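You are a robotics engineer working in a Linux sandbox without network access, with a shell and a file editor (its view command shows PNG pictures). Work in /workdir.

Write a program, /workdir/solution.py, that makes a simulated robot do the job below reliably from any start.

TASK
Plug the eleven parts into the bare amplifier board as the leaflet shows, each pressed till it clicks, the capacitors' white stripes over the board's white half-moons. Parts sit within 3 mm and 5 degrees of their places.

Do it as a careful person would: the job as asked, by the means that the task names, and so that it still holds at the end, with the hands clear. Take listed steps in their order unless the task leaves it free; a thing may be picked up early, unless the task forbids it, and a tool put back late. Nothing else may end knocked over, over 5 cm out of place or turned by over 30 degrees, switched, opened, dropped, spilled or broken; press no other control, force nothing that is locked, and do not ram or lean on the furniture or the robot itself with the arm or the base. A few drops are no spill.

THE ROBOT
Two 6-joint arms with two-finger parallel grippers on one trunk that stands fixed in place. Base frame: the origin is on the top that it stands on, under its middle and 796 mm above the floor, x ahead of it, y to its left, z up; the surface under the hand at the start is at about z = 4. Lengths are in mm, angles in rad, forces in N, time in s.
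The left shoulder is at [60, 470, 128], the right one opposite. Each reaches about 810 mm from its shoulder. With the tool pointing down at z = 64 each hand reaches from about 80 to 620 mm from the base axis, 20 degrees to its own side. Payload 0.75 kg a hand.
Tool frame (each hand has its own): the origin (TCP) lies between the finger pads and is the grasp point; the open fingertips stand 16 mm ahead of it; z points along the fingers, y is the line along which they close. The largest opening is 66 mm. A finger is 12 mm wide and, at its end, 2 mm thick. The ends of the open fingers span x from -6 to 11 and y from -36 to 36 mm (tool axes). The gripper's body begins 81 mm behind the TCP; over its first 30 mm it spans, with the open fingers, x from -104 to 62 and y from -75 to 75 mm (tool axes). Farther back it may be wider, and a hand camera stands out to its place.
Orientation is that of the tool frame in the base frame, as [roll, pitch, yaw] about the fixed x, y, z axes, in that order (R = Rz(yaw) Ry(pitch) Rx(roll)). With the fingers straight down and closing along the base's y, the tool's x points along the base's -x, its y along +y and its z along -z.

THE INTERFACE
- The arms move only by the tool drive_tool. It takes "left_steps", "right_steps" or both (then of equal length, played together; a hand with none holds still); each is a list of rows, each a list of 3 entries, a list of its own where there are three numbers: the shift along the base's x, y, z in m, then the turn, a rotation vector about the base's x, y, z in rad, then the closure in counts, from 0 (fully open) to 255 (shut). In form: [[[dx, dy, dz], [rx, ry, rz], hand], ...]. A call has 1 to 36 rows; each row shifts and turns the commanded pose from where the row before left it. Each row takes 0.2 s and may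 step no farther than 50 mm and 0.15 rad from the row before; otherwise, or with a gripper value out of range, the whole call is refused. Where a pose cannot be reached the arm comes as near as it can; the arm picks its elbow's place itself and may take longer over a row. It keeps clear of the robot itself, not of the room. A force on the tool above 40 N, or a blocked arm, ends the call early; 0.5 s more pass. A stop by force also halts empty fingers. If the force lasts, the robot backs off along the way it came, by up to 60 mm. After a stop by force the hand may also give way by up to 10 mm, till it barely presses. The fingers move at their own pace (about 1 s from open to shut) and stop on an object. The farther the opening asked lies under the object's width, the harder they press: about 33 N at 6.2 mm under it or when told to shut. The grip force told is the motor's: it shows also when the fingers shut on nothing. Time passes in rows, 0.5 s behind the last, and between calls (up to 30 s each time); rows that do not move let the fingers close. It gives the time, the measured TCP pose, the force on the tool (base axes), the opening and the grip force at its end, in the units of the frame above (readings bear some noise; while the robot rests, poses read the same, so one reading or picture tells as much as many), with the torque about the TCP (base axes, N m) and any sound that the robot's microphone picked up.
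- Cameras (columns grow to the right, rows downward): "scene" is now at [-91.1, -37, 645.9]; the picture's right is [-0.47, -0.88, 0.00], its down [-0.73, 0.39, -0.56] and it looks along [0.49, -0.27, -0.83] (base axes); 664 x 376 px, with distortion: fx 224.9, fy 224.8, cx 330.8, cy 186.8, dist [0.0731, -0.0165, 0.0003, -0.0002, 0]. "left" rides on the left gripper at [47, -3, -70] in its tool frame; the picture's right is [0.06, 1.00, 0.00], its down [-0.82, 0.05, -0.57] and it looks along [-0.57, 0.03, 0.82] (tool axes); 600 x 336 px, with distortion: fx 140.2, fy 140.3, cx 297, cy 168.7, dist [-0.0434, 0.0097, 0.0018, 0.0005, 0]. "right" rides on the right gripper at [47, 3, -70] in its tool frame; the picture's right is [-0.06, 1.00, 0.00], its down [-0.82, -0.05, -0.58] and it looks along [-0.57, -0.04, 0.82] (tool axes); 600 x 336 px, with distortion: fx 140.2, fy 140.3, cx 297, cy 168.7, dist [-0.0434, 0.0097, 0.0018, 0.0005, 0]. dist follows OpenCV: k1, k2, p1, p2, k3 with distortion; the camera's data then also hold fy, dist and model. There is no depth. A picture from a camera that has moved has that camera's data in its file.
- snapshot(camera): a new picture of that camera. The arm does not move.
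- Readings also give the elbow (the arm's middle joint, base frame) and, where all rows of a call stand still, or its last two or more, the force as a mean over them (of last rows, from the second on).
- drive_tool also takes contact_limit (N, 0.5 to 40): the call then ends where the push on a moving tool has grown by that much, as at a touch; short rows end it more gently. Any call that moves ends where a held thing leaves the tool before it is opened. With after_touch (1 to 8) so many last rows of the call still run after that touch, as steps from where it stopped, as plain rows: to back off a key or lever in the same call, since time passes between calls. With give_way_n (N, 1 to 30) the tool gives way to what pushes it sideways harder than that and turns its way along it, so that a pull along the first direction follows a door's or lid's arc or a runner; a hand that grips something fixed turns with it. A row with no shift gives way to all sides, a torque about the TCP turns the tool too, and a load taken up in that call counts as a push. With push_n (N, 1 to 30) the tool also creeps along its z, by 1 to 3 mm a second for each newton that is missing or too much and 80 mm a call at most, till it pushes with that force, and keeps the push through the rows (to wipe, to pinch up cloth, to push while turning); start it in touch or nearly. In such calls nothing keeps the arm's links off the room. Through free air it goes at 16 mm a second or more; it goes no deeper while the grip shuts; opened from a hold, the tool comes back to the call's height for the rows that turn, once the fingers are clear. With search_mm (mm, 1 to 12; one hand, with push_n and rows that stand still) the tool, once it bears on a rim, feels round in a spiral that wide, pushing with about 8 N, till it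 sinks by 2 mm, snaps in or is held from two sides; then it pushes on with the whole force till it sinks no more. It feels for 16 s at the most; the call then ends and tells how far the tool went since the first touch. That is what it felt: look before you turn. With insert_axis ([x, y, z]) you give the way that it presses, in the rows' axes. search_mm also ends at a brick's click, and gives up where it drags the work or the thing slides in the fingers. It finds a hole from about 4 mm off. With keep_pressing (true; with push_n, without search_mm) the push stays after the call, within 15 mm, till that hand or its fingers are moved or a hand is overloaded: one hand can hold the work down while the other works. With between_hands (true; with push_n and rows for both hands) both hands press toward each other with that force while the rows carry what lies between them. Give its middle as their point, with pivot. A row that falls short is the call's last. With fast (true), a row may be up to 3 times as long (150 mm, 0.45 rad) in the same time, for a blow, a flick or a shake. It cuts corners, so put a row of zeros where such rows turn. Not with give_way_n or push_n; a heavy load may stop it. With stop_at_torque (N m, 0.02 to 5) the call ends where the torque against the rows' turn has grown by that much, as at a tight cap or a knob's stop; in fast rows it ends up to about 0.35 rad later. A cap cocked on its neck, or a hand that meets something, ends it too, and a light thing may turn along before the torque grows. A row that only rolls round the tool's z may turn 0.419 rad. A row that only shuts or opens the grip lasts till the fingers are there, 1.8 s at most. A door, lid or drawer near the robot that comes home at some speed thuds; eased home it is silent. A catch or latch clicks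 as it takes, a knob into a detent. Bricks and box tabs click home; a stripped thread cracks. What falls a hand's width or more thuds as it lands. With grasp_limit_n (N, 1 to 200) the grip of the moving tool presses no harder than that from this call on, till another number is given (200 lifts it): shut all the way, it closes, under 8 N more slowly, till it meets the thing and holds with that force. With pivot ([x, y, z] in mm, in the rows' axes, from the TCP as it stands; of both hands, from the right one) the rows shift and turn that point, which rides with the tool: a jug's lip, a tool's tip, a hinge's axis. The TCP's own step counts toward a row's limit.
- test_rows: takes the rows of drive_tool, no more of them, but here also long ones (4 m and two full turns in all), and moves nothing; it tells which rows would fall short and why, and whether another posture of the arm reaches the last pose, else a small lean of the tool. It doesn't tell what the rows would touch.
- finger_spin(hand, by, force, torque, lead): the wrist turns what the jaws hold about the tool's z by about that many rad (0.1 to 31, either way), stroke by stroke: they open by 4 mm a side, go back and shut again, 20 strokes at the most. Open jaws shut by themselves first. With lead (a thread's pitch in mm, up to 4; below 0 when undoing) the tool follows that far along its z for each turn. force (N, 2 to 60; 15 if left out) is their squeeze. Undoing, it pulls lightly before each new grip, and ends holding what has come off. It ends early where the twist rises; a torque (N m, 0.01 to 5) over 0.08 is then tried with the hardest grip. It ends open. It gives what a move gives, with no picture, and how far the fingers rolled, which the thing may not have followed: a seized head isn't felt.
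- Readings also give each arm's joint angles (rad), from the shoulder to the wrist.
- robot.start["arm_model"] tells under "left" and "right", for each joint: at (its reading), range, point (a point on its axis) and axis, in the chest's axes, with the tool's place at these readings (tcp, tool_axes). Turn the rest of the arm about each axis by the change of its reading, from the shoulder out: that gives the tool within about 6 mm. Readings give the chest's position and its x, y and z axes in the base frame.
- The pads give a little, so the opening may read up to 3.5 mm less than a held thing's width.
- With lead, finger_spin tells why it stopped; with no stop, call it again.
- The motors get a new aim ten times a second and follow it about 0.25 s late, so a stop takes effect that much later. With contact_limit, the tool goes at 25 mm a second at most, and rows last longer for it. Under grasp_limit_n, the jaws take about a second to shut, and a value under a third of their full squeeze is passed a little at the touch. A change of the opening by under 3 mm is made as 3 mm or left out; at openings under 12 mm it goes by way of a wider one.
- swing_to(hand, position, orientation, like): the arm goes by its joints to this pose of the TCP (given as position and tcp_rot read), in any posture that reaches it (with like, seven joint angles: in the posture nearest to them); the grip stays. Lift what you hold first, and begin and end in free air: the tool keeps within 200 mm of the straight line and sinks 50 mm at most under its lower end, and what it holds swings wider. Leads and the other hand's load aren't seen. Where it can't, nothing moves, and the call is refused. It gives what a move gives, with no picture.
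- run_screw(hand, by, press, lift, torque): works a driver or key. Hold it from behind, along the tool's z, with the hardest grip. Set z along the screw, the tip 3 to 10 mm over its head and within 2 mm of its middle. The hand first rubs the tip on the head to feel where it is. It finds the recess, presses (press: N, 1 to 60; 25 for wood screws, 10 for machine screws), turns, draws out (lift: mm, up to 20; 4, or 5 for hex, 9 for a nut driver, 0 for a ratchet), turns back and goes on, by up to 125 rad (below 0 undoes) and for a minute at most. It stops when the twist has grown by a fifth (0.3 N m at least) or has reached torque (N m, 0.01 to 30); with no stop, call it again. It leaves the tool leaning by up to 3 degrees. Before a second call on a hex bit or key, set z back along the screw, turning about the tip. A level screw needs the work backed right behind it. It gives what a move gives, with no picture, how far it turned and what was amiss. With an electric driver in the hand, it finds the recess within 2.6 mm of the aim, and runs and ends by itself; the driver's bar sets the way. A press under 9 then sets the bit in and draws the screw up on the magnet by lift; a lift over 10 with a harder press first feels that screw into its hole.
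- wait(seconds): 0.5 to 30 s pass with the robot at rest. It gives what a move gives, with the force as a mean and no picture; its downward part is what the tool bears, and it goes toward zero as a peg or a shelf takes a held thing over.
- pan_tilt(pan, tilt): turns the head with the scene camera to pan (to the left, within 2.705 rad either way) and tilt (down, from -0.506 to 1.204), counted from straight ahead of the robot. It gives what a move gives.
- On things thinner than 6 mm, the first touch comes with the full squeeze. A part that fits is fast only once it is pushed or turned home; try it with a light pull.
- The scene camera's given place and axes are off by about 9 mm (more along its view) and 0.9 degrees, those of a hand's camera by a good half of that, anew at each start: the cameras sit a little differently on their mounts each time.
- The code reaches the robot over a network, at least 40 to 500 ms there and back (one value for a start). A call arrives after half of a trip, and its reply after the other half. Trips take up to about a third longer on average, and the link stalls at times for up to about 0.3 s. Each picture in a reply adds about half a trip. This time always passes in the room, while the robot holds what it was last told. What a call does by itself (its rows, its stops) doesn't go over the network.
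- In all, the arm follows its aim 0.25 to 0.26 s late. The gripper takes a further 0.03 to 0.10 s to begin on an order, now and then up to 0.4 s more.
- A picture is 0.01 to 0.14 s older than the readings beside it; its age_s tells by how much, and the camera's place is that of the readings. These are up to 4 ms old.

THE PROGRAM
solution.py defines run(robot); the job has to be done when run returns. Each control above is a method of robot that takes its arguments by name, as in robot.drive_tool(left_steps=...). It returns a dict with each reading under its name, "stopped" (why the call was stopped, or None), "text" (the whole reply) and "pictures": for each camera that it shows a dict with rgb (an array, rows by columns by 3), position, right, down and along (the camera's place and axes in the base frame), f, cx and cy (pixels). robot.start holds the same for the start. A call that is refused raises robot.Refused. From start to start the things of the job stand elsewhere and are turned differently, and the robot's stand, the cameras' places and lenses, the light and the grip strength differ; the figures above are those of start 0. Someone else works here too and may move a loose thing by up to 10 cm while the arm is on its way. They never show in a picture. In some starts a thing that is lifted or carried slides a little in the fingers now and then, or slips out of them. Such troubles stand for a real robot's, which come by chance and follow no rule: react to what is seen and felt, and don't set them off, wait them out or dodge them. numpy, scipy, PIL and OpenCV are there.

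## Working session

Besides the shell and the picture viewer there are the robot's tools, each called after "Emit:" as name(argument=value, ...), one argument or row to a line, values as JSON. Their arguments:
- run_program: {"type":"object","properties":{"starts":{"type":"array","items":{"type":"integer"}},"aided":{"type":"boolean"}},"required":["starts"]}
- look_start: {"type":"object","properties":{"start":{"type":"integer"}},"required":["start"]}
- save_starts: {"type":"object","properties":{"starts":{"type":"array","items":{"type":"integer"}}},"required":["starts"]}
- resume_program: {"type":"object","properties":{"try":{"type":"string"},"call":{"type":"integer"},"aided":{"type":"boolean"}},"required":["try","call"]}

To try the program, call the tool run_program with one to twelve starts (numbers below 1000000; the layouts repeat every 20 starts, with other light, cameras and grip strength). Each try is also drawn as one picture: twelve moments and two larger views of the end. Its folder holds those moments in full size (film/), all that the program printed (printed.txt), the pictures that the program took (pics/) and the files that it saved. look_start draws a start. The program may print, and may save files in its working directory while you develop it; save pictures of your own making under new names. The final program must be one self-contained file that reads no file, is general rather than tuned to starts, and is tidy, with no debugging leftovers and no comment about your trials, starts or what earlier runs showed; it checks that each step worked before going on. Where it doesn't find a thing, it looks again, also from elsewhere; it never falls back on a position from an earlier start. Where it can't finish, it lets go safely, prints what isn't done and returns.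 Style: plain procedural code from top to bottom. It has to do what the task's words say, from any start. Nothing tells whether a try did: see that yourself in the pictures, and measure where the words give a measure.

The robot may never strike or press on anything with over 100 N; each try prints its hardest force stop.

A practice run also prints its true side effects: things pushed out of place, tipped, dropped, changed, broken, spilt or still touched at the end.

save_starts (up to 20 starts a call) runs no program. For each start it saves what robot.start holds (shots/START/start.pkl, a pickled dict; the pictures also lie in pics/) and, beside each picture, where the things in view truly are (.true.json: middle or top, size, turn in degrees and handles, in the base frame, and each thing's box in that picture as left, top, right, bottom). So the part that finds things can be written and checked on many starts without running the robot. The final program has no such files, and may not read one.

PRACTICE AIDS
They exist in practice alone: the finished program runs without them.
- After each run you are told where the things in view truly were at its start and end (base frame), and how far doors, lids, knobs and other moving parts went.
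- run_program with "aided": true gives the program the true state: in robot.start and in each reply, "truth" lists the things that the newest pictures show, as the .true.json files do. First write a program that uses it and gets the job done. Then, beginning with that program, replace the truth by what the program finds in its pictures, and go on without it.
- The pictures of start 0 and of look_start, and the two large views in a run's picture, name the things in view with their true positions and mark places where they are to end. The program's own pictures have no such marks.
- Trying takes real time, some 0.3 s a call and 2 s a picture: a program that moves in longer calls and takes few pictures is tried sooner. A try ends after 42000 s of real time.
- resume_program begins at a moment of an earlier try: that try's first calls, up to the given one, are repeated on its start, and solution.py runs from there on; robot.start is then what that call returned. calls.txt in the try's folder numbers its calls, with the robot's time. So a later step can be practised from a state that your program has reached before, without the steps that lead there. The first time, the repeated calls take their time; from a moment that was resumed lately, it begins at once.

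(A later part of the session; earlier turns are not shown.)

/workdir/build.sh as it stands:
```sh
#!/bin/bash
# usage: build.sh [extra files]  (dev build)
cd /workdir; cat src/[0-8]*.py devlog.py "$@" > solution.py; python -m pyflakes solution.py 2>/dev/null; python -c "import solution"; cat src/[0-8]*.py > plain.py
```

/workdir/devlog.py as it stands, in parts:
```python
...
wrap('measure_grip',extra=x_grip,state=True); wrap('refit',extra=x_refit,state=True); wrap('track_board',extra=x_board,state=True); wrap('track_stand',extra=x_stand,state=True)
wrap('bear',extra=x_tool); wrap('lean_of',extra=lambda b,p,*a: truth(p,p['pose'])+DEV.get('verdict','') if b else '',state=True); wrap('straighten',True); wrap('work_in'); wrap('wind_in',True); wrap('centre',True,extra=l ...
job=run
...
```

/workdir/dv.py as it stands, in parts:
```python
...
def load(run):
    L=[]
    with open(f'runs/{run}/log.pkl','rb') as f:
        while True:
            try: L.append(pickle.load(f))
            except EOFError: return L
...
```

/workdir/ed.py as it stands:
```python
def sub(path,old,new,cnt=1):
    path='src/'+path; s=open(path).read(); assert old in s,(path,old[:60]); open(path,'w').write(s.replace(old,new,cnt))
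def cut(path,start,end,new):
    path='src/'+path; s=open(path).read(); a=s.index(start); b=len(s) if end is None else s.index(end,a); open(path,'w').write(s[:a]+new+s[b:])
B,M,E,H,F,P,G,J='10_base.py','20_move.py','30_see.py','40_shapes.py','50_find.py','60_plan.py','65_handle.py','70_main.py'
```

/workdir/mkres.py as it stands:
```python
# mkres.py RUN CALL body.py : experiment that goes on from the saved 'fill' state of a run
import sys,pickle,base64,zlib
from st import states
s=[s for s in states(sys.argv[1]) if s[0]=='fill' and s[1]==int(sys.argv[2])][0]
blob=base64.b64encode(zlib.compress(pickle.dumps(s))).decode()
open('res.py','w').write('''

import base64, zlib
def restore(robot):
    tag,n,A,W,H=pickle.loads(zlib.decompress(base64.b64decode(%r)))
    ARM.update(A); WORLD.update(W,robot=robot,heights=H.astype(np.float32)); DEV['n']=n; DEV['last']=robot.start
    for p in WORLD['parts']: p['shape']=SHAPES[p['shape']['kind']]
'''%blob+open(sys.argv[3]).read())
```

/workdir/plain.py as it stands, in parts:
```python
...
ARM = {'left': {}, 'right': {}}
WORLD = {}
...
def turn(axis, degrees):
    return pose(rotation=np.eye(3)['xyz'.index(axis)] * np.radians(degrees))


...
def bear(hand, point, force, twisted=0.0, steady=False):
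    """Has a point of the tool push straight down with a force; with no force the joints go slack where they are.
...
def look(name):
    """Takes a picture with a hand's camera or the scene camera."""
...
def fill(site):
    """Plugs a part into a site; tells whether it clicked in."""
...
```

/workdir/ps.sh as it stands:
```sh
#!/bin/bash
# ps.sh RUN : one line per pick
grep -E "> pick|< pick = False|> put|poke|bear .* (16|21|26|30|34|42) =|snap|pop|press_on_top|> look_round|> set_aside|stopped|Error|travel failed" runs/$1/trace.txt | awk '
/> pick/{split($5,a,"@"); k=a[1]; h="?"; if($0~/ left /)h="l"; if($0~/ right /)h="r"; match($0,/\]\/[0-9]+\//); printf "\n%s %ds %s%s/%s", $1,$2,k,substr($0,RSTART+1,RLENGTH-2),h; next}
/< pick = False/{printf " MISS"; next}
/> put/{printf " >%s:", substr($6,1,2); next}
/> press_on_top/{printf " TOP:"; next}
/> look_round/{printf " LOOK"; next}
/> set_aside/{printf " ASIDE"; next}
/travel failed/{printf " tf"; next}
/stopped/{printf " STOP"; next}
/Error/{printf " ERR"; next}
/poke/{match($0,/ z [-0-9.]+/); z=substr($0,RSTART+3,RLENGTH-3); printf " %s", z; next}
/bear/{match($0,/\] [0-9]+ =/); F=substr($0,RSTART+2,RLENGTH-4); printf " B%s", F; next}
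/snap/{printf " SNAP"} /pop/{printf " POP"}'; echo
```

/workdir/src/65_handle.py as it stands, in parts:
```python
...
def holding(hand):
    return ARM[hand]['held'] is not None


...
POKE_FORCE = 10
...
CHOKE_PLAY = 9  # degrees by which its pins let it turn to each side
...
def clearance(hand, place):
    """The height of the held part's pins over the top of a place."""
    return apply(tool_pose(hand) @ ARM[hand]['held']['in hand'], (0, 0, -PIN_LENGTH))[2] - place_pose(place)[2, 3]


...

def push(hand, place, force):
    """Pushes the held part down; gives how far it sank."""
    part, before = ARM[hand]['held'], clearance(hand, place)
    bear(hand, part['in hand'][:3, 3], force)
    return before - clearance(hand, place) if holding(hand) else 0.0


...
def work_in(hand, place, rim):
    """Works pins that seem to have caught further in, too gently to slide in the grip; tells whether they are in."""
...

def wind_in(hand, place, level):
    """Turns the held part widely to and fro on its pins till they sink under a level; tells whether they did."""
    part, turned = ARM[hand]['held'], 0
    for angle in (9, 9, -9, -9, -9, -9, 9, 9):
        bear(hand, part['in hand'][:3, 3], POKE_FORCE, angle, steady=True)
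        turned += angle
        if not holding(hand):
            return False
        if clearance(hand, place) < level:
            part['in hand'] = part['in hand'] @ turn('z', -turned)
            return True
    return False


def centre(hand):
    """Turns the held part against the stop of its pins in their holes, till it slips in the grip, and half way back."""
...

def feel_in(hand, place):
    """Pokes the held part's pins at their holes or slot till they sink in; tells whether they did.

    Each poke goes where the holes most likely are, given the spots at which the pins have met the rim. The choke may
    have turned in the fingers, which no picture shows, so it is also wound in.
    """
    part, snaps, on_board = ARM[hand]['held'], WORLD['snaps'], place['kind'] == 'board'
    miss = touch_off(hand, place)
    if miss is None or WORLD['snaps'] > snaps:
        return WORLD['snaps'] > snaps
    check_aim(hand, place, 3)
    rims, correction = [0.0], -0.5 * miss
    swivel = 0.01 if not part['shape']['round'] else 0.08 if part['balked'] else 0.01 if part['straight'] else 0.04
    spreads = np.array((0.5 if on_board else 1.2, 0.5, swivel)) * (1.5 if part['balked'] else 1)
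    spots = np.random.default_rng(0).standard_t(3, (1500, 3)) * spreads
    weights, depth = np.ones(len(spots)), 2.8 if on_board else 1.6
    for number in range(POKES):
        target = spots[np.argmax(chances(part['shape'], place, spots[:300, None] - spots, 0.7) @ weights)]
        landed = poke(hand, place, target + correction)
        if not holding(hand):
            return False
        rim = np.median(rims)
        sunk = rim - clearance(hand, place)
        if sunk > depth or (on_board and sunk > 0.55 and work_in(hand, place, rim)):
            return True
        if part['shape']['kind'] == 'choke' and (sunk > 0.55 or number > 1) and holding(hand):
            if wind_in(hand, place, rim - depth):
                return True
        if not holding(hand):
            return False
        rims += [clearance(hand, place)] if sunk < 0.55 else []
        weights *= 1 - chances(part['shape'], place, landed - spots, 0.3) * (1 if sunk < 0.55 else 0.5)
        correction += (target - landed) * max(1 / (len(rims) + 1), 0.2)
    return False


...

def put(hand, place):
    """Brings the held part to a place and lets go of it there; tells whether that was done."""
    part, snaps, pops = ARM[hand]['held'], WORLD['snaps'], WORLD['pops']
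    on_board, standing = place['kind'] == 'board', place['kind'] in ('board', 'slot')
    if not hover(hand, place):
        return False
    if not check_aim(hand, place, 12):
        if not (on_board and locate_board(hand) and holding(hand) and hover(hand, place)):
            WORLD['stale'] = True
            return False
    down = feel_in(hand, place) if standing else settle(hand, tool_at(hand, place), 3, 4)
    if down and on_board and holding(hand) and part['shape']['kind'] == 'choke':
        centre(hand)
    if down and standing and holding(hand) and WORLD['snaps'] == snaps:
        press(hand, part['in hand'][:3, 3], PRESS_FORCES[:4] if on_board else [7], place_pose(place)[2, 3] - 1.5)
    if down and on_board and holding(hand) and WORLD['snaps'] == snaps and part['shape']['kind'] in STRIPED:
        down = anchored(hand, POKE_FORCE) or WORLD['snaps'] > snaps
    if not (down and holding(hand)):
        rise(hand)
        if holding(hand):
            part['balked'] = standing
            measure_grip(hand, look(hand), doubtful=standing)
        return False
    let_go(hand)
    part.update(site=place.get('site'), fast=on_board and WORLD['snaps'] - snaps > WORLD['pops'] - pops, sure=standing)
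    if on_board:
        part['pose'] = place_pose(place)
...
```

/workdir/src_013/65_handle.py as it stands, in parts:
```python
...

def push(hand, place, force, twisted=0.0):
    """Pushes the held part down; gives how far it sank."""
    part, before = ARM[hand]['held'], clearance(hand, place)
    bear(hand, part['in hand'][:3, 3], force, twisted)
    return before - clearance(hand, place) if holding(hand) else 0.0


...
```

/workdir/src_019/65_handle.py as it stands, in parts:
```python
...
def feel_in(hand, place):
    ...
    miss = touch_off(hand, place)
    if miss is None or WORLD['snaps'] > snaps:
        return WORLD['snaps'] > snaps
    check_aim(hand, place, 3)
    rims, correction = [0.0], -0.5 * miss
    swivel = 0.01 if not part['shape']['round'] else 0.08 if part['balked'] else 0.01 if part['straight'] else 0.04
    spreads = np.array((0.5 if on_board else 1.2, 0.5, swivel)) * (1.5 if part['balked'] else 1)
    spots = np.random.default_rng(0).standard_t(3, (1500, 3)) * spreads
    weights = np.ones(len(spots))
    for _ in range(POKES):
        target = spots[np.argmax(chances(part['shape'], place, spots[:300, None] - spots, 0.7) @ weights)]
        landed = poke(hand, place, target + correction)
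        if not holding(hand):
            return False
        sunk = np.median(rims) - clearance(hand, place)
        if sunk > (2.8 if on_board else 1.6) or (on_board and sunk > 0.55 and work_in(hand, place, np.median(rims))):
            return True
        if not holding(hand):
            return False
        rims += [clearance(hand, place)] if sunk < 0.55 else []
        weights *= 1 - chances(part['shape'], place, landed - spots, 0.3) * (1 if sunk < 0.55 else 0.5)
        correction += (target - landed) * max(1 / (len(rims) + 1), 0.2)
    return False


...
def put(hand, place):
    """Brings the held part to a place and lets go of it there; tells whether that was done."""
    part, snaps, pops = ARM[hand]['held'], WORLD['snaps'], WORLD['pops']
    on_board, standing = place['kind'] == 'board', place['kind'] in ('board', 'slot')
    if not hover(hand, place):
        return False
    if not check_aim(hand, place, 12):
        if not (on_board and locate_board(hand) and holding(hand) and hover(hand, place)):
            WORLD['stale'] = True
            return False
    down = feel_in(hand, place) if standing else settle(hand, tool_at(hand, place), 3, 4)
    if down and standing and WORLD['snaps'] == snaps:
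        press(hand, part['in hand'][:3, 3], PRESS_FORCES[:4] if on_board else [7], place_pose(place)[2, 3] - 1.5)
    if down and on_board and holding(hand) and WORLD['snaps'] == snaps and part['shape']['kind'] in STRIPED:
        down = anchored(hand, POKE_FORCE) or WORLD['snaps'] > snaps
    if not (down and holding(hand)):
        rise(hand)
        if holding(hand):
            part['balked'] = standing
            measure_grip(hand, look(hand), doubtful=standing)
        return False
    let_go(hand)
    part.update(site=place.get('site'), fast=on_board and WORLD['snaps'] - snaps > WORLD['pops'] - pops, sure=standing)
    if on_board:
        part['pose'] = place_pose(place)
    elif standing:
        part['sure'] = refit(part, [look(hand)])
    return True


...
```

```bash
cd /workdir; for s in 164 179 170 163 176 161 165 169 168 162; do echo == $s; grep -E "measure_grip" runs/021_start$s/trace.txt | sed -E 's/.*TR d\[[^]]*\] yaw ([-0-9]+).*/\1/' | tr '\n' ' '; echo; awk '/> centre/{c=1} c&&/bear/{match($0,/moved \[[^]]*\]/); m=substr($0,RSTART+6,RLENGTH-6); match($0,/Mz [-0-9.]+/); printf "%s %s  ",m,substr($0,RSTART+3,RLENGTH-3)} /< centre/{c=0;print ""}' runs/021_start$s/trace.txt; done; sed -n '/^ *83 /,/^108/p' runs/021_start165/trace.txt | cut -c1-140
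```

```text
== 164
0 21 21 21 21 21 22 22 -61 -89 -6 -11 -11 -12 -12 -12 
[0.1 0.  0.1] -0.02  [-0.1  0.  -0.4] -0.13  [-0.  -0.2 -0.3] -0.16  [-0.1  0.  -0. ] 0.01  
== 179
0 -16 -16 
[0.5 0.1 0.1] -0.07  [ 0.1 -0.  -0.3] -0.12  [ 0.3 -0.3 -0.2] -0.19  [-0.2 -0.1  0. ] 0.03  
== 170
-1 26 26 26 26 26 26 26 26 -72 -74 -75 -77 -78 -77 -79 -79 -78 -78 -79 -79 -79 -89 -90 69 10 10 10 9 9 
[-0.5  0.2 -0.1] -0.06  [-0.5 -0.1  0. ] -0.03  [-0.4  0.4  0.2] -0.03  [-0.3 -0.8 -0. ] 0.05  
[ 0.2 -0.1 -0.2] -0.21  [ 0.1 -0.  -0.4] -0.18  [ 0.3  0.1 -0.3] -0.11  [-0.6 -0.   0.2] 0.04  
== 163
-0 12 12 
[-0.  -0.1 -0.1] -0.20  [ 0.  -0.1 -0.1] -0.20  [-0.1 -0.2 -0.2] -0.01  [-0.3  0.4 -0.1] 0.03  
== 176
0 12 12 
[ 0.2 -0.1 -0.1] -0.20  [-0.3 -0.1 -0.1] -0.17  [-0.2  0.  -0.1] -0.16  [-0.3  0.  -0.1] 0.03  
== 161
0 -11 -11 
[-0.   0.1  0. ] 0.00  [-0.   0.  -0.2] -0.10  [-0.3 -0.2  0.2] -0.15  [ 0.1 -0.  -0. ] 0.02  
== 165
-1 -22 -22 -21 -12 -12 
[0.1 0.2 0.1] 0.00  [-0.1 -0.2 -0.2] -0.24  [ 0.1  0.1 -0.1] -0.20  [-0.3 -0.2 -0. ] 0.02  
== 169
0 21 21 20 20 20 19 19 19 
[0.6 0.1 0.2] -0.04  [-0.2  0.  -0.3] -0.17  [-0.1  0.  -0.2] -0.20  [-0.2  0.1 -0.1] 0.02  
== 168
1 -11 -11 
[ 0.2 -0.   0.2] -0.05  [ 0.2  0.1 -0.1] -0.10  [-0.5 -0.1 -0.2] -0.14  [-0.3  0.1 -0.1] 0.00  
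== 162
0 16 16 
[ 0.4 -0.1  0.1] -0.18  [-0.3 -0.1  0. ] -0.13  [-0.3 -0.3 -0.1] -0.20  [-0.2  0.3 -0.2] 0.02  
 83  196.6   - measure_grip right view = None [ 0.3 -0.   0.1] [0. 0. 0.] op 14.5  g3.53 m0.65 n512 TR d[-2.9 -0.5  1. ] yaw -1 (-90) tilt 0
 83  196.6   INJECT 21
 83  196.6   > put right boardT[352.9 -41.9  25.2]/0/-179
 87  209.2    - measure_grip right view [4] = None [-0. -0. -0.] [-0.  0.  0.] op 14.5  g2.36 m0.10 n511 TR d[ 0.8  0.  -0.1] yaw -22 (68) t
 87  209.2    - track_board view 12 = True [-0.3 -0.3  0.3] [ 0.  0. -0.]
 90  216.8     - bear right [ 4.64 -0.01 21.27] 10 = True moved [ 0.  -0.1 -0. ] F [1.4, 1.9, 16.0] yaw 136.3 Mz 0.00 
 90  216.8    - poke right boardT[352.6 -42.2  25.5]/0/-179 [4.20 0 0] 4 = [ 4.31  0.52 -0.01] z 5.8 F [1.4, 1.9, 16.0] toolx [ 0.7 -0.7]
 91  216.8    - measure_grip right view [-2 2] = None [-0.1 -0.   0. ] [ 0.  0. -0.] op 14.5  g1.89 m0.10 n511 TR d[-0.2 -0.3  0.5] yaw -22 
 91  216.8    - track_board view 3 = True [ 0.2 -0.1 -0. ] [0. 0. 0.]
 93  223.9     - bear right [ 4.58 -0.02 21.05] 10 = True moved [ 0.  -0.1  0. ] F [0.7, 1.9, 15.0] yaw 137.0 Mz 0.01 
 93  223.9    - poke right boardT[352.8 -42.3  25.5]/0/-179 [-0.09 -0.24  0.  ] = [1.08 0.71 0.01] z 5.9 F [0.7, 1.9, 15.0] toolx [ 0.7 -0.7
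 95  230.1     - bear right [ 4.58 -0.02 21.05] 10 = True moved [-0.1 -0.   0. ] F [0.6, 1.0, 15.0] yaw 136.3 Mz -0.05 
 95  230.1    - poke right boardT[352.8 -42.3  25.5]/0/-179 [-0.58 -0.49 -0.  ] = [ 0.19  0.25 -0.01] z 6.0 F [0.6, 1.0, 15.0] toolx [ 0.7 -
 97  236.3     - bear right [ 4.58 -0.02 21.05] 10 = True moved [ 0.  -0.  -0.1] F [2.0, 2.1, 15.4] yaw 136.3 Mz -0.01 
 97  236.3    - poke right boardT[352.8 -42.3  25.5]/0/-179 [-0.88 -0.91 -0.  ] = [ 0.62 -0.33 -0.01] z 5.9 F [2.0, 2.1, 15.4] toolx [ 0.7 -
 97  236.3    > wind_in right boardT[352.8 -42.3  25.5]/0/-179 -2.80
 98  238.4     - bear right [ 4.58 -0.02 21.05] 10 9 = True moved [-0.6  0.1  0. ] F [1.3, 1.5, 14.8] yaw 144.8 Mz -0.04 
 99  240.4     - bear right [ 4.58 -0.02 21.05] 10 9 = True moved [-0.3  0.3 -0.2] F [-1.5, -2.0, 15.0] yaw 153.0 Mz -0.11 
100  242.6     - bear right [ 4.58 -0.02 21.05] 10 -9 = True moved [ 0.5 -0.2  0.1] F [-1.9, -1.4, 14.5] yaw 144.4 Mz 0.06 
101  244.8     - bear right [ 4.58 -0.02 21.05] 10 -9 = True moved [ 0.7 -0.2 -0. ] F [2.5, 3.9, 14.3] yaw 135.5 Mz 0.00 
102  246.9     - bear right [ 4.58 -0.02 21.05] 10 -9 = True moved [-0.4  0.1 -0.1] F [1.6, 2.6, 16.8] yaw 127.1 Mz 0.06 
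103  248.9     - bear right [ 4.58 -0.02 21.05] 10 -9 = True moved [-0.6 -0.2 -0. ] F [-0.4, -0.3, 13.9] yaw 118.5 Mz 0.02 
104  251.1     - bear right [ 4.58 -0.02 21.05] 10 9 = True moved [-0.4  0.4 -0.1] F [-2.3, -1.9, 15.4] yaw 127.1 Mz -0.03 
105  253.2     - bear right [ 4.58 -0.02 21.05] 10 9 = True moved [-0.8  0.1  0.1] F [-1.5, -1.9, 15.7] yaw 135.9 Mz -0.03 
105  253.2    < wind_in = False 
107  259.4     - bear right [ 4.58 -0.02 21.05] 10 = True moved [-0.  -0.1 -0.1] F [0.2, -0.5, 13.8] yaw 137.0 Mz 0.00 
107  259.4    - poke right boardT[352.8 -42.3  25.5]/0/-179 [-1.32 -0.72  0.01] = [-0.83 -0.42  0.01] z 5.8 F [0.2, -0.5, 13.8] toolx [ 0.7 
107  259.4    > wind_in right boardT[352.8 -42.3  25.5]/0/-179 -2.84
108  261.6     - bear right [ 4.58 -0.02 21.05] 10 9 = True moved [ 0.4 -0.3 -0.1] F [1.2, 1.1, 12.4] yaw 145.2 Mz -0.05 
```

```bash
cd /workdir; for s in 165 169 179 163; do echo == $s; awk '/< centre/{c=1} c' runs/021_start$s/trace.txt | cut -c1-135 | head -22; done; echo; awk '/> wind_in/{s=""} /bear/{match($0,/moved \[[^]]*\]/); m=substr($0,RSTART+7,RLENGTH-8); n=split(m,a," "); s=s" "a[n]} /< wind_in = True/{print FILENAME,s}' runs/021_start*/trace.txt
```

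```text
== 165
162  383.1    < centre = None TR d[ 0.6 -0.3  0.7] yaw -1 (-90) tilt 1/0
163  384.8    - bear right [ 5.03 -0.13 19.83] 16 = True moved [ 0.1 -0.2 -0.2] F [0.3, 1.0, 19.6] yaw -22.0 Mz -0.01 
164  386.2    - bear right [ 5.03 -0.13 19.83] 21 = True moved [ 0.  -0.1 -0.3] F [1.4, 3.6, 24.6] yaw -21.8 Mz -0.01 
165  387.6    - bear right [ 5.03 -0.13 19.83] 26 = True moved [-0.3  0.1 -3.2] F [2.6, 3.7, 24.6] yaw -21.7 Mz 0.00 
166  390.1    - bear right [ 3.4  0.  12. ] 0 = True moved [-0.   0.3  0.1] F [-0.5, -0.4, -1.9] yaw -21.6 Mz 0.01 
167  391.7    - set_opening right 21.70 = True op 21.5
168  393.7   < put = True 
168  393.7   > press_on_top choke@T[352.6 -41.9  25.5]/0/0
169  394.9    - set_opening right 8.00 = True op 9.0
172  399.1    - track_board view 12 = True [0. 0. 0.] [ 0.   0.  -0.1]
174  404.9      lower miss [-0.6 -0.2 -0. ] [0.5, -0.2, 1.9]
178  410.8    - bear right [ 3.4  0.  16. ] 8 = True moved [-0.1 -0.2  0. ] F [0.1, 0.9, 13.6] yaw -89.2 Mz -0.03 
179  412.2    - bear right [ 3.4  0.  16. ] 16 = True moved [ 0.  -0.2 -0.1] F [1.5, 1.8, 22.4] yaw -89.2 Mz 0.00 
180  413.5        !! right snap None 
180  413.5    - bear right [ 3.4  0.  16. ] 21 = True moved [-0.1  0.5 -0.9] F [2.9, 4.0, 25.9] yaw -89.2 Mz -0.03 
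181  415.9   < press_on_top = True 
181  415.9   > straighten choke@T[352.6 -41.9  25.6]/0/0
182  415.9    - lean_of choke@T[352.6 -41.9  25.6]/0/0 view = 0.70 TR d[0.7 0.  0.5] yaw 2 (-87) tilt 0/0 g1.75 m0.15 n366
182  415.9   < straighten = None 
182  415.9  < fill = True 
183  415.9  cpu 82.314118429
== 169
263  542.6    < centre = None TR d[ 0.2 -0.4  1.2] yaw 1 (-90) tilt 0/0
264  544.2    - bear right [-0.26 -0.32 18.25] 16 = True moved [-0.2 -0.  -0.1] F [0.0, 1.1, 21.6] yaw 173.2 Mz -0.03 
265  545.3    - bear right [-0.26 -0.32 18.25] 21 = True moved [-0.1 -0.2 -0. ] F [2.0, 2.2, 24.3] yaw 173.5 Mz -0.02 
266  546.5    - bear right [-0.26 -0.32 18.25] 26 = True moved [-0.3  0.1 -1.2] F [3.7, 4.5, 31.4] yaw 173.5 Mz -0.05 
267  547.5    - bear right [-0.26 -0.32 18.25] 26 = True moved [0. 0. 0.] F [3.2, 5.2, 33.8] yaw 173.5 Mz -0.07 
268  548.4    - bear right [-0.26 -0.32 18.25] 30 = True moved [-0.  -0.1  0. ] F [3.8, 5.3, 39.4] yaw 173.6 Mz -0.10 
269  551.2    - bear right [ 3.4  0.  12. ] 0 = True moved [0.3 0.2 0.2] F [1.1, 0.4, -1.1] yaw 173.8 Mz 0.01 
270  552.2    - set_opening right 26.70 = True op 26.6
271  554.0   < put = True 
271  554.0   > press_on_top choke@T[352.9 -43.9  24.9]/0/0
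272  555.0    - set_opening right 8.00 = True op 9.0
275  559.8    - track_board view 12 = True [-0.1  0.1  0.2] [0. 0. 0.]
277  564.7      lower miss [-0.2 -0.5 -0.3] [0.0, -0.1, 2.3]
281  569.3    - bear right [ 3.4  0.  16. ] 8 = True moved [-0.3 -0.2 -0. ] F [-0.9, 0.8, 13.4] yaw -89.5 Mz -0.01 
282  570.5    - bear right [ 3.4  0.  16. ] 16 = True moved [-0.1 -0.1  0. ] F [-1.0, -1.5, 20.9] yaw -89.5 Mz -0.02 
283  571.7    - bear right [ 3.4  0.  16. ] 21 = True moved [ 0.  -0.  -0.2] F [-0.9, -0.4, 25.9] yaw -89.5 Mz -0.01 
284  572.8        !! right snap None 
284  572.8    - bear right [ 3.4  0.  16. ] 26 = True moved [-0.3 -0.4 -0.7] F [1.3, 2.8, 33.3] yaw -89.5 Mz -0.01 
285  575.0   < press_on_top = True 
285  575.0   > straighten choke@T[352.8 -43.8  25.1]/0/0
286  575.0    - lean_of choke@T[352.8 -43.8  25.1]/0/0 view = 0.54 TR d[0.3 0.  0.5] yaw 3 (-87) tilt 0/0 g1.73 m0.06 n387
286  575.0   < straighten = None 
== 179
102  238.7    < centre = None TR d[0.5 0.9 0.4] yaw 1 (-90) tilt 1/0
103  240.4    - bear right [ 1.57  0.66 21.87] 16 = True moved [-0.   0.  -0.3] F [3.7, 5.5, 21.7] yaw -76.8 Mz 0.03 
104  241.8    - bear right [ 1.57  0.66 21.87] 21 = True moved [-0.1 -0.3 -1.7] F [0.3, 0.8, 24.5] yaw -76.8 Mz -0.04 
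105  243.0    - bear right [ 1.57  0.66 21.87] 21 = True moved [ 0.   0.  -0.1] F [2.8, 2.1, 24.5] yaw -76.8 Mz -0.02 
106  244.3    - bear right [ 1.57  0.66 21.87] 26 = True moved [-0.1 -0.3 -3.4] F [2.2, 3.4, 24.4] yaw -76.8 Mz -0.02 
107  246.9    - bear right [ 3.4  0.  12. ] 0 = True moved [ 0.2  0.1 -0. ] F [-1.3, -2.8, -0.7] yaw -76.8 Mz 0.03 
108  248.1    - set_opening right 26.70 = True op 26.4
109  250.1   < put = True 
109  250.1   > press_on_top choke@T[348.9 -49.2  25.7]/0/0
110  251.3    - set_opening right 8.00 = True op 9.0
113  254.7    - track_board view 12 = True [-0.1  0.   0.4] [0. 0. 0.]
115  260.0      lower miss [ 0.4 -0.8  0.5] [0.8, 0.5, 2.7]
119  265.8    - bear right [ 3.4  0.  16. ] 8 = True moved [-0.1 -0.1 -0.2] F [-1.2, -0.1, 14.7] yaw -89.9 Mz 0.00 
120  267.2    - bear right [ 3.4  0.  16. ] 16 = True moved [-0.1  0.1 -0.2] F [3.2, 3.6, 23.1] yaw -89.9 Mz 0.00 
121  268.5        !! right snap None 
121  268.5    - bear right [ 3.4  0.  16. ] 21 = True moved [-0.2 -0.6 -0.9] F [2.1, 3.5, 29.5] yaw -89.9 Mz -0.03 
122  270.9   < press_on_top = True 
122  270.9   > straighten choke@T[348.8 -49.1  26.1]/0/0
123  270.9    - lean_of choke@T[348.8 -49.1  26.1]/0/0 view = 0.65 TR d[-0.2  0.   0.5] yaw 1 (-89) tilt 0/0 g1.71 m0.12 n330
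123  270.9   < straighten = None 
123  270.9  < fill = True 
124  270.9  cpu 88.469075412
== 163
 96  223.5    < centre = None TR d[0.8 0.2 1.4] yaw 1 (-91) tilt 1/0
 97  225.0    - bear right [ 2.29 -0.03 20.91] 16 = True moved [-0.  -0.3 -0.4] F [3.2, 4.3, 21.2] yaw -172.6 Mz 0.07 
 98  226.2    - bear right [ 2.29 -0.03 20.91] 21 = True moved [ 0.2  0.3 -0.2] F [3.5, 1.7, 24.8] yaw -172.7 Mz 0.04 
 99  227.4    - bear right [ 2.29 -0.03 20.91] 26 = True moved [-0.5 -0.3 -2.5] F [3.9, 4.7, 24.4] yaw -172.7 Mz 0.07 
100  229.6    - bear right [ 3.4  0.  12. ] 0 = True moved [0.1 0.1 0.3] F [1.5, 0.9, -0.1] yaw -172.7 Mz 0.01 
101  230.7    - set_opening right 26.80 = True op 26.5
102  232.7   < put = True 
102  232.7   > press_on_top choke@T[ 358.1 -147.9   25.1]/0/0
103  233.9    - set_opening right 8.00 = True op 8.9
106  238.7    - track_board view 12 = True [0.3 0.1 0. ] [0.  0.  0.1]
108  244.1      lower miss [-0.7 -0.5  0.1] [-0.7, -0.1, 2.1]
110  247.2    - bear right [ 3.4  0.  16. ] 8 = True moved [-0.2 -0.4 -3.2] F [2.4, 2.0, 9.7] yaw -89.8 Mz 0.04 
111  248.3    - bear right [ 3.4  0.  16. ] 8 = True moved [-0.1  0.   0. ] F [-0.9, -1.1, 12.4] yaw -89.7 Mz 0.00 
112  249.7    - bear right [ 3.4  0.  16. ] 16 = True moved [-0.1 -0.  -0.2] F [-0.4, -0.1, 19.4] yaw -89.7 Mz 0.05 
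113  250.9    - bear right [ 3.4  0.  16. ] 21 = True moved [-0.   0.1 -0.1] F [1.8, 2.4, 24.6] yaw -89.7 Mz 0.06 
114  252.1        !! right snap None 
114  252.1    - bear right [ 3.4  0.  16. ] 26 = True moved [ 0.4  0.1 -0.7] F [3.9, 3.8, 32.0] yaw -89.7 Mz 0.08 
115  254.3   < press_on_top = True 
115  254.3   > straighten choke@T[ 358.3 -147.9   25.1]/0/0
116  254.3    - lean_of choke@T[ 358.3 -147.9   25.1]/0/0 view = 0.68 TR d[0.2 0.  0.5] yaw -2 (-92) tilt 0/0 g1.55 m0.06 n322
116  254.3   < straighten = None 
116  254.3  < fill = True 

runs/021_start161/trace.txt  -6.
runs/021_start162/trace.txt  -0.9 -0.7 -5.
runs/021_start163/trace.txt  -4.7
runs/021_start164/trace.txt  -5.4
runs/021_start165/trace.txt  -4.2
runs/021_start168/trace.txt  -4.
runs/021_start169/trace.txt  -0.1 -0.1 0. -0. 0. -4.9
runs/021_start170/trace.txt  -0.1 0.2 -0.1 -0.3 -0.2 -0.5 -0.1 -0.1
runs/021_start170/trace.txt  -1. -4.8
runs/021_start176/trace.txt  -5.1
runs/021_start179/trace.txt  -0. -4.8
```

```bash
cd /workdir; cat > v7.py <<'EOF'
import pickle,sys
for run,a,b in (('021_start165',160,183),('021_start169',262,287),('021_start163',95,117),('021_start179',101,124),('020_start176',119,140)):
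    f=open(f'runs/{run}/log.pkl','rb'); i=0; out=[]
    while True:
        try: n,k,o=pickle.load(f)
        except EOFError: break
        i+=1
        if a<=i<=b and o.get('truth'):
            tr=o['truth']; th=tr if isinstance(tr,list) else tr['things']
            c=[t for t in th if 'choke' in t['name']]
            if c: out.append('%d:%s/%s/op%.0f/F%.0f'%(i,round(c[0]['yaw']%180-90),c[0]['tilt'],o.get('right_opening',0),o.get('right_force',[0,0,0])[2]))
    print(run,' '.join(out))
EOF
python v7.py
```

```text
021_start165 160:9/0/op14/F7 161:9/1/op14/F3 162:0/1/op14/F2 163:0/1/op14/F20 164:1/1/op14/F25 165:2/1/op14/F25 166:2/1/op14/F-2 167:3/0/op22/F-0 168:3/0/op22/F-3 169:3/0/op9/F-3 170:3/0/op9/F-3 171:3/0/op9/F-2 172:3/0/op0/F0 173:3/0/op9/F2 174:3/0/op9/F2 175:3/0/op9/F2 176:3/0/op9/F-0 177:3/0/op9/F10 178:3/0/op9/F14 179:3/1/op9/F22 180:3/0/op9/F26 181:3/0/op9/F-3 182:3/0/op0/F0 183:3/0/op0/F0
021_start169 262:9/0/op14/F5 263:0/0/op14/F8 264:0/0/op14/F22 265:1/0/op14/F24 266:2/0/op14/F31 267:2/0/op14/F34 268:2/0/op14/F39 269:2/0/op14/F-1 270:2/0/op27/F-1 271:2/0/op27/F-3 272:2/0/op9/F-2 273:2/0/op9/F-0 274:2/0/op9/F-1 275:2/0/op0/F0 276:2/0/op9/F1 277:2/0/op9/F2 278:2/0/op9/F2 279:2/0/op9/F6 280:2/1/op9/F12 281:2/0/op9/F13 282:2/1/op9/F21 283:3/0/op9/F26 284:3/0/op9/F33 285:3/0/op9/F-3 286:3/0/op0/F0 287:3/0/op0/F0
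021_start163 95:8/1/op15/F2 96:-1/1/op15/F5 97:-1/1/op15/F21 98:-1/1/op15/F25 99:-3/1/op15/F24 100:-3/1/op15/F-0 101:-2/0/op26/F-1 102:-2/0/op26/F-3 103:-2/0/op9/F-2 104:-2/0/op9/F-2 105:-2/0/op9/F-3 106:-2/0/op0/F0 107:-2/0/op9/F3 108:-2/0/op9/F2 109:-2/0/op9/F0 110:-2/0/op9/F10 111:-2/0/op9/F12 112:-2/0/op9/F19 113:-2/0/op9/F25 114:-2/0/op9/F32 115:-2/0/op9/F-3 116:-2/0/op0/F0 117:-2/0/op0/F0
021_start179 101:9/1/op14/F2 102:0/1/op14/F5 103:0/1/op14/F22 104:0/1/op14/F24 105:0/1/op14/F24 106:1/1/op15/F24 107:1/0/op14/F-1 108:1/0/op26/F-1 109:1/0/op26/F-4 110:1/0/op9/F-1 111:1/0/op9/F1 112:1/0/op9/F0 113:1/0/op0/F0 114:1/0/op9/F2 115:1/0/op9/F3 116:1/0/op9/F-0 117:1/0/op9/F5 118:1/1/op9/F10 119:1/1/op9/F15 120:1/1/op9/F23 121:1/1/op9/F30 122:1/0/op9/F-3 123:1/0/op0/F0 124:1/0/op0/F0
020_start176 119:-9/1/op14/F4 120:0/1/op14/F4 121:9/1/op14/F5 122:9/1/op14/F-2 123:8/0/op21/F-1 124:8/0/op21/F-3 125:8/0/op9/F-2 126:8/0/op9/F2 127:8/0/op9/F2 128:8/0/op0/F0 129:8/0/op9/F2 130:8/0/op9/F2 131:8/0/op9/F3 132:8/0/op9/F0 133:5/0/op9/F2 134:5/0/op9/F14 135:5/1/op9/F20 136:5/1/op9/F27 137:5/0/op9/F-3 138:5/0/op0/F0 139:5/0/op0/F0
```

```bash
cd /workdir; cat > p22.py <<'EOF'
from ed import *
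cut(G,'def wind_in(','def feel_in(','''def wind_in(hand, place):
    """Turns the held part widely to and fro on its pins till they drop; tells whether they did."""
    part, turned = ARM[hand]['held'], 0
    for angle in (12, 12, -12, -12, -12, -12, 12, 12):
        turned += angle
        if holding(hand) and push(hand, place, POKE_FORCE, angle) > 2:
            part['in hand'] = part['in hand'] @ turn('z', -turned)
            return True
    return False


''')
sub(G,'''def push(hand, place, force):
    """Pushes the held part down; gives how far it sank."""
    part, before = ARM[hand]['held'], clearance(hand, place)
    bear(hand, part['in hand'][:3, 3], force)
''','''def push(hand, place, force, twisted=0.0):
    """Pushes the held part down, maybe with a twist; gives how far it sank."""
    part, before = ARM[hand]['held'], clearance(hand, place)
    bear(hand, part['in hand'][:3, 3], force, twisted, steady=twisted != 0)
''')
sub(G,'''    weights, depth = np.ones(len(spots)), 2.8 if on_board else 1.6
''','''    weights = np.ones(len(spots))
''')
sub(G,'''        rim = np.median(rims)
        sunk = rim - clearance(hand, place)
        if sunk > depth or (on_board and sunk > 0.55 and work_in(hand, place, rim)):
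            return True
        if part['shape']['kind'] == 'choke' and (sunk > 0.55 or number > 1) and holding(hand):
            if wind_in(hand, place, rim - depth):
                return True
''','''        sunk = np.median(rims) - clearance(hand, place)
        if sunk > (2.8 if on_board else 1.6) or (on_board and sunk > 0.55 and work_in(hand, place, np.median(rims))):
            return True
        if part['shape']['kind'] == 'choke' and (sunk > 0.55 or number > 2) and holding(hand) and wind_in(hand, place):
            return True
''')
sub(G,'''    if down and on_board and holding(hand) and part['shape']['kind'] == 'choke':
        centre(hand)
    if down and standing and holding(hand) and WORLD['snaps'] == snaps:
''','''    if down and standing and WORLD['snaps'] == snaps:
''')
sub(G,'''    if not (down and holding(hand)):
''','''    if down and on_board and part['shape']['kind'] == 'choke':
        centre(hand, place)
    if not (down and holding(hand)):
''')
sub(G,'''def put(hand, place):''','''def centre(hand, place):
    """Turns the held choke till its pins stop it in their holes and it slips in the grip, then back to the middle."""
    for angle in (8, 8, 8, -CHOKE_PLAY):
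        if holding(hand):
            push(hand, place, 4, angle)


def put(hand, place):''')
EOF
python p22.py; sed -i "s/lambda b,h: truth(ARM/lambda b,h,*a: truth(ARM/" devlog.py; ./build.sh; awk 'length>120' src/*.py; python chk.py; sed -n '/^def wind_in/,/^def press(/p' src/65_handle.py
```

```text
unused top ['run']
def wind_in(hand, place):
    """Turns the held part widely to and fro on its pins till they drop; tells whether they did."""
    part, turned = ARM[hand]['held'], 0
    for angle in (12, 12, -12, -12, -12, -12, 12, 12):
        turned += angle
        if holding(hand) and push(hand, place, POKE_FORCE, angle) > 2:
            part['in hand'] = part['in hand'] @ turn('z', -turned)
            return True
    return False


def feel_in(hand, place):
    """Pokes the held part's pins at their holes or slot till they sink in; tells whether they did.

    Each poke goes where the holes most likely are, given the spots at which the pins have met the rim. The choke may
    have turned in the fingers, which no picture shows, so it is also wound in.
    """
    part, snaps, on_board = ARM[hand]['held'], WORLD['snaps'], place['kind'] == 'board'
    miss = touch_off(hand, place)
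    if miss is None or WORLD['snaps'] > snaps:
        return WORLD['snaps'] > snaps
    check_aim(hand, place, 3)
    rims, correction = [0.0], -0.5 * miss
    swivel = 0.01 if not part['shape']['round'] else 0.08 if part['balked'] else 0.01 if part['straight'] else 0.04
    spreads = np.array((0.5 if on_board else 1.2, 0.5, swivel)) * (1.5 if part['balked'] else 1)
    spots = np.random.default_rng(0).standard_t(3, (1500, 3)) * spreads
    weights = np.ones(len(spots))
    for number in range(POKES):
        target = spots[np.argmax(chances(part['shape'], place, spots[:300, None] - spots, 0.7) @ weights)]
        landed = poke(hand, place, target + correction)
        if not holding(hand):
            return False
        sunk = np.median(rims) - clearance(hand, place)
        if sunk > (2.8 if on_board else 1.6) or (on_board and sunk > 0.55 and work_in(hand, place, np.median(rims))):
            return True
        if part['shape']['kind'] == 'choke' and (sunk > 0.55 or number > 2) and holding(hand) and wind_in(hand, place):
            return True
        if not holding(hand):
            return False
        rims += [clearance(hand, place)] if sunk < 0.55 else []
        weights *= 1 - chances(part['shape'], place, landed - spots, 0.3) * (1 if sunk < 0.55 else 0.5)
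        correction += (target - landed) * max(1 / (len(rims) + 1), 0.2)
    return False


def press(hand, point, forces, lowest):
```

```bash
cd /workdir; cat > b8.py <<'EOF'
def job(robot):
    restore(robot); WORLD['stale']=False
    fill(8); look('right')
EOF
python mkres.py 019_start192 551 b8.py && ./build.sh res.py; python - <<'EOF'
import plain as S
print([(i,s[0]) for i,s in enumerate(S.SITES)])
EOF
```

```text
[(0, 'terminal'), (1, 'terminal'), (2, 'relay'), (3, 'relay'), (4, 'film capacitor'), (5, 'choke'), (6, 'blue capacitor'), (7, 'cooler'), (8, 'transformer'), (9, 'tall capacitor'), (10, 'tall capacitor')]
```

Emit:
resume_program(
  try="019_start192",
  call=551,
  aided=true,
)

```text
start 192: the program ran to its end; ended at 1326 s after 96 calls; force stops 0; side effects: none; picture: runs/022_start192/film.png
truly, at the start (base frame, mm): bare amplifier board in its holder middle [357.0, -105.0, 16.0], turned -90.0 degrees; yellow transformer middle [386.0, 138.0, 25.0], turned -91.0 degrees; tall black striped capacitor middle [387.0, -255.0, 29.0], turned 90.0 degrees; tall black striped capacitor middle [383.0, 38.0, 29.0], turned -91.0 degrees; upright cooling block middle [387.0, -355.0, 27.0], turned -90.0 degrees; copper choke coil middle [387.0, -305.0, 23.0], turned -90.0 degrees; red film capacitor middle [324.0, 90.0, 23.0], turned -91.0 degrees; short blue striped capacitor middle [384.0, 88.0, 24.0], turned 89.0 degrees; orange speaker relay middle [326.0, 140.0, 22.0], turned -91.0 degrees; orange speaker relay middle [327.0, -279.0, 22.0], turned -90.0 degrees; green terminal block middle [323.0, 40.0, 21.0], turned -91.0 degrees; green terminal block middle [327.0, -331.0, 21.0], turned -90.0 degrees; amplifier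 leaflet middle [513.0, -37.0, 147.0], turned -90.0 degrees; pink slotted parts stand middle [354.0, 89.0, 10.0], turned -91.0 degrees; red test probe middle [269.0, -64.0, 6.0], turned 87.0 degrees; black test probe middle [233.0, -49.0, 6.0], turned 91.0 degrees
truly, at the end (base frame, mm): bare amplifier board in its holder middle [357.0, -105.0, 16.0], turned -90.0 degrees; yellow transformer middle [393.0, -47.0, 34.0], turned 90.0 degrees; tall black striped capacitor middle [387.0, -255.0, 29.0], turned 90.0 degrees; tall black striped capacitor middle [391.0, 24.0, 29.0], turned -87.0 degrees; upright cooling block middle [393.0, -171.0, 36.0], turned 90.0 degrees; copper choke coil middle [357.0, -47.0, 32.0], turned 90.0 degrees; red film capacitor middle [357.0, -95.0, 32.0], turned -90.0 degrees; short blue striped capacitor middle [357.0, -152.0, 33.0], turned -90.0 degrees; orange speaker relay middle [321.0, -83.0, 31.0], turned -90.0 degrees; orange speaker relay middle [321.0, -43.0, 31.0], turned -90.0 degrees; green terminal block middle [321.0, -169.0, 30.0], turned 89.0 degrees; green terminal block middle [321.0, -125.0, 30.0], turned -90.0 degrees; amplifier leaflet middle [513.0, -37.0, 147.0], turned -90.0 degrees; pink slotted parts stand middle [359.0, 72.0, 10.0], turned -87.0 degrees; red test probe middle [269.0, -64.0, 6.0], turned 87.0 degrees; black test probe middle [233.0, -49.0, 6.0], turned 91.0 degrees
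truly, parts that move: multimeter range dial turns from -120 (shut) to 80 (open) degrees: 0 at the start, 0 to 0 on the way, 0 at the end; multimeter needle turns from -3 (shut) to 96 (open) degrees: -0 at the start, -0 to -0 on the way, -0 at the end
fast 9 1326
```

```bash
cd /workdir; ls runs/022_start192 runs/016_start141; ./ps.sh 022_start192; cat u23.py; ./build.sh; cp -r src src_022
```

```text
runs/016_start141:
calls.txt
film.png
printed.txt
solution.py
states.pkl
trace.txt

runs/022_start192:
calls.txt
film
film.png
log.pkl
pics
printed.txt
solution.py
states.pkl
trace.txt

551 0s trans/93/l MISS
574 1169s trans/89/l >ta:
598 1229s trans/91/l >sl: 6.5 0.3
620 1273s trans/0/r >bo: 6.1 1.1 B16 B21 SNAP B26
import pickle,glob,numpy as np
for d in sorted(glob.glob('runs/01[45]_start*')):
    last={}
    with open(d+'/log.pkl','rb') as f:
        while True:
            try: n,k,o=pickle.load(f)
            except Exception: break
            tr=o.get('truth')
            if tr:
                T=tr if isinstance(tr,list) else tr['things']
                for t in T:
                    if any(w in t['name'] for w in ('capacitor','choke','relay','terminal','cooling','transformer','bare amp')):
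                        c=np.array(t['centre']); last.setdefault(t['name'],[]).append((c,t['yaw'],t['tilt']))
    b=last['bare amplifier board in its holder'][-1][0]
    out=[]
    for name,v in last.items():
        if 'bare' in name: continue
        c,yaw,tilt=v[-1]
        if 'blue' in name or (tilt and tilt>0 and abs(c[1]-b[1])<90): out.append('%s %s t%s'%(name.split()[1],(c-b).round(1),tilt))
    print(d[5:],'; '.join(out))
```

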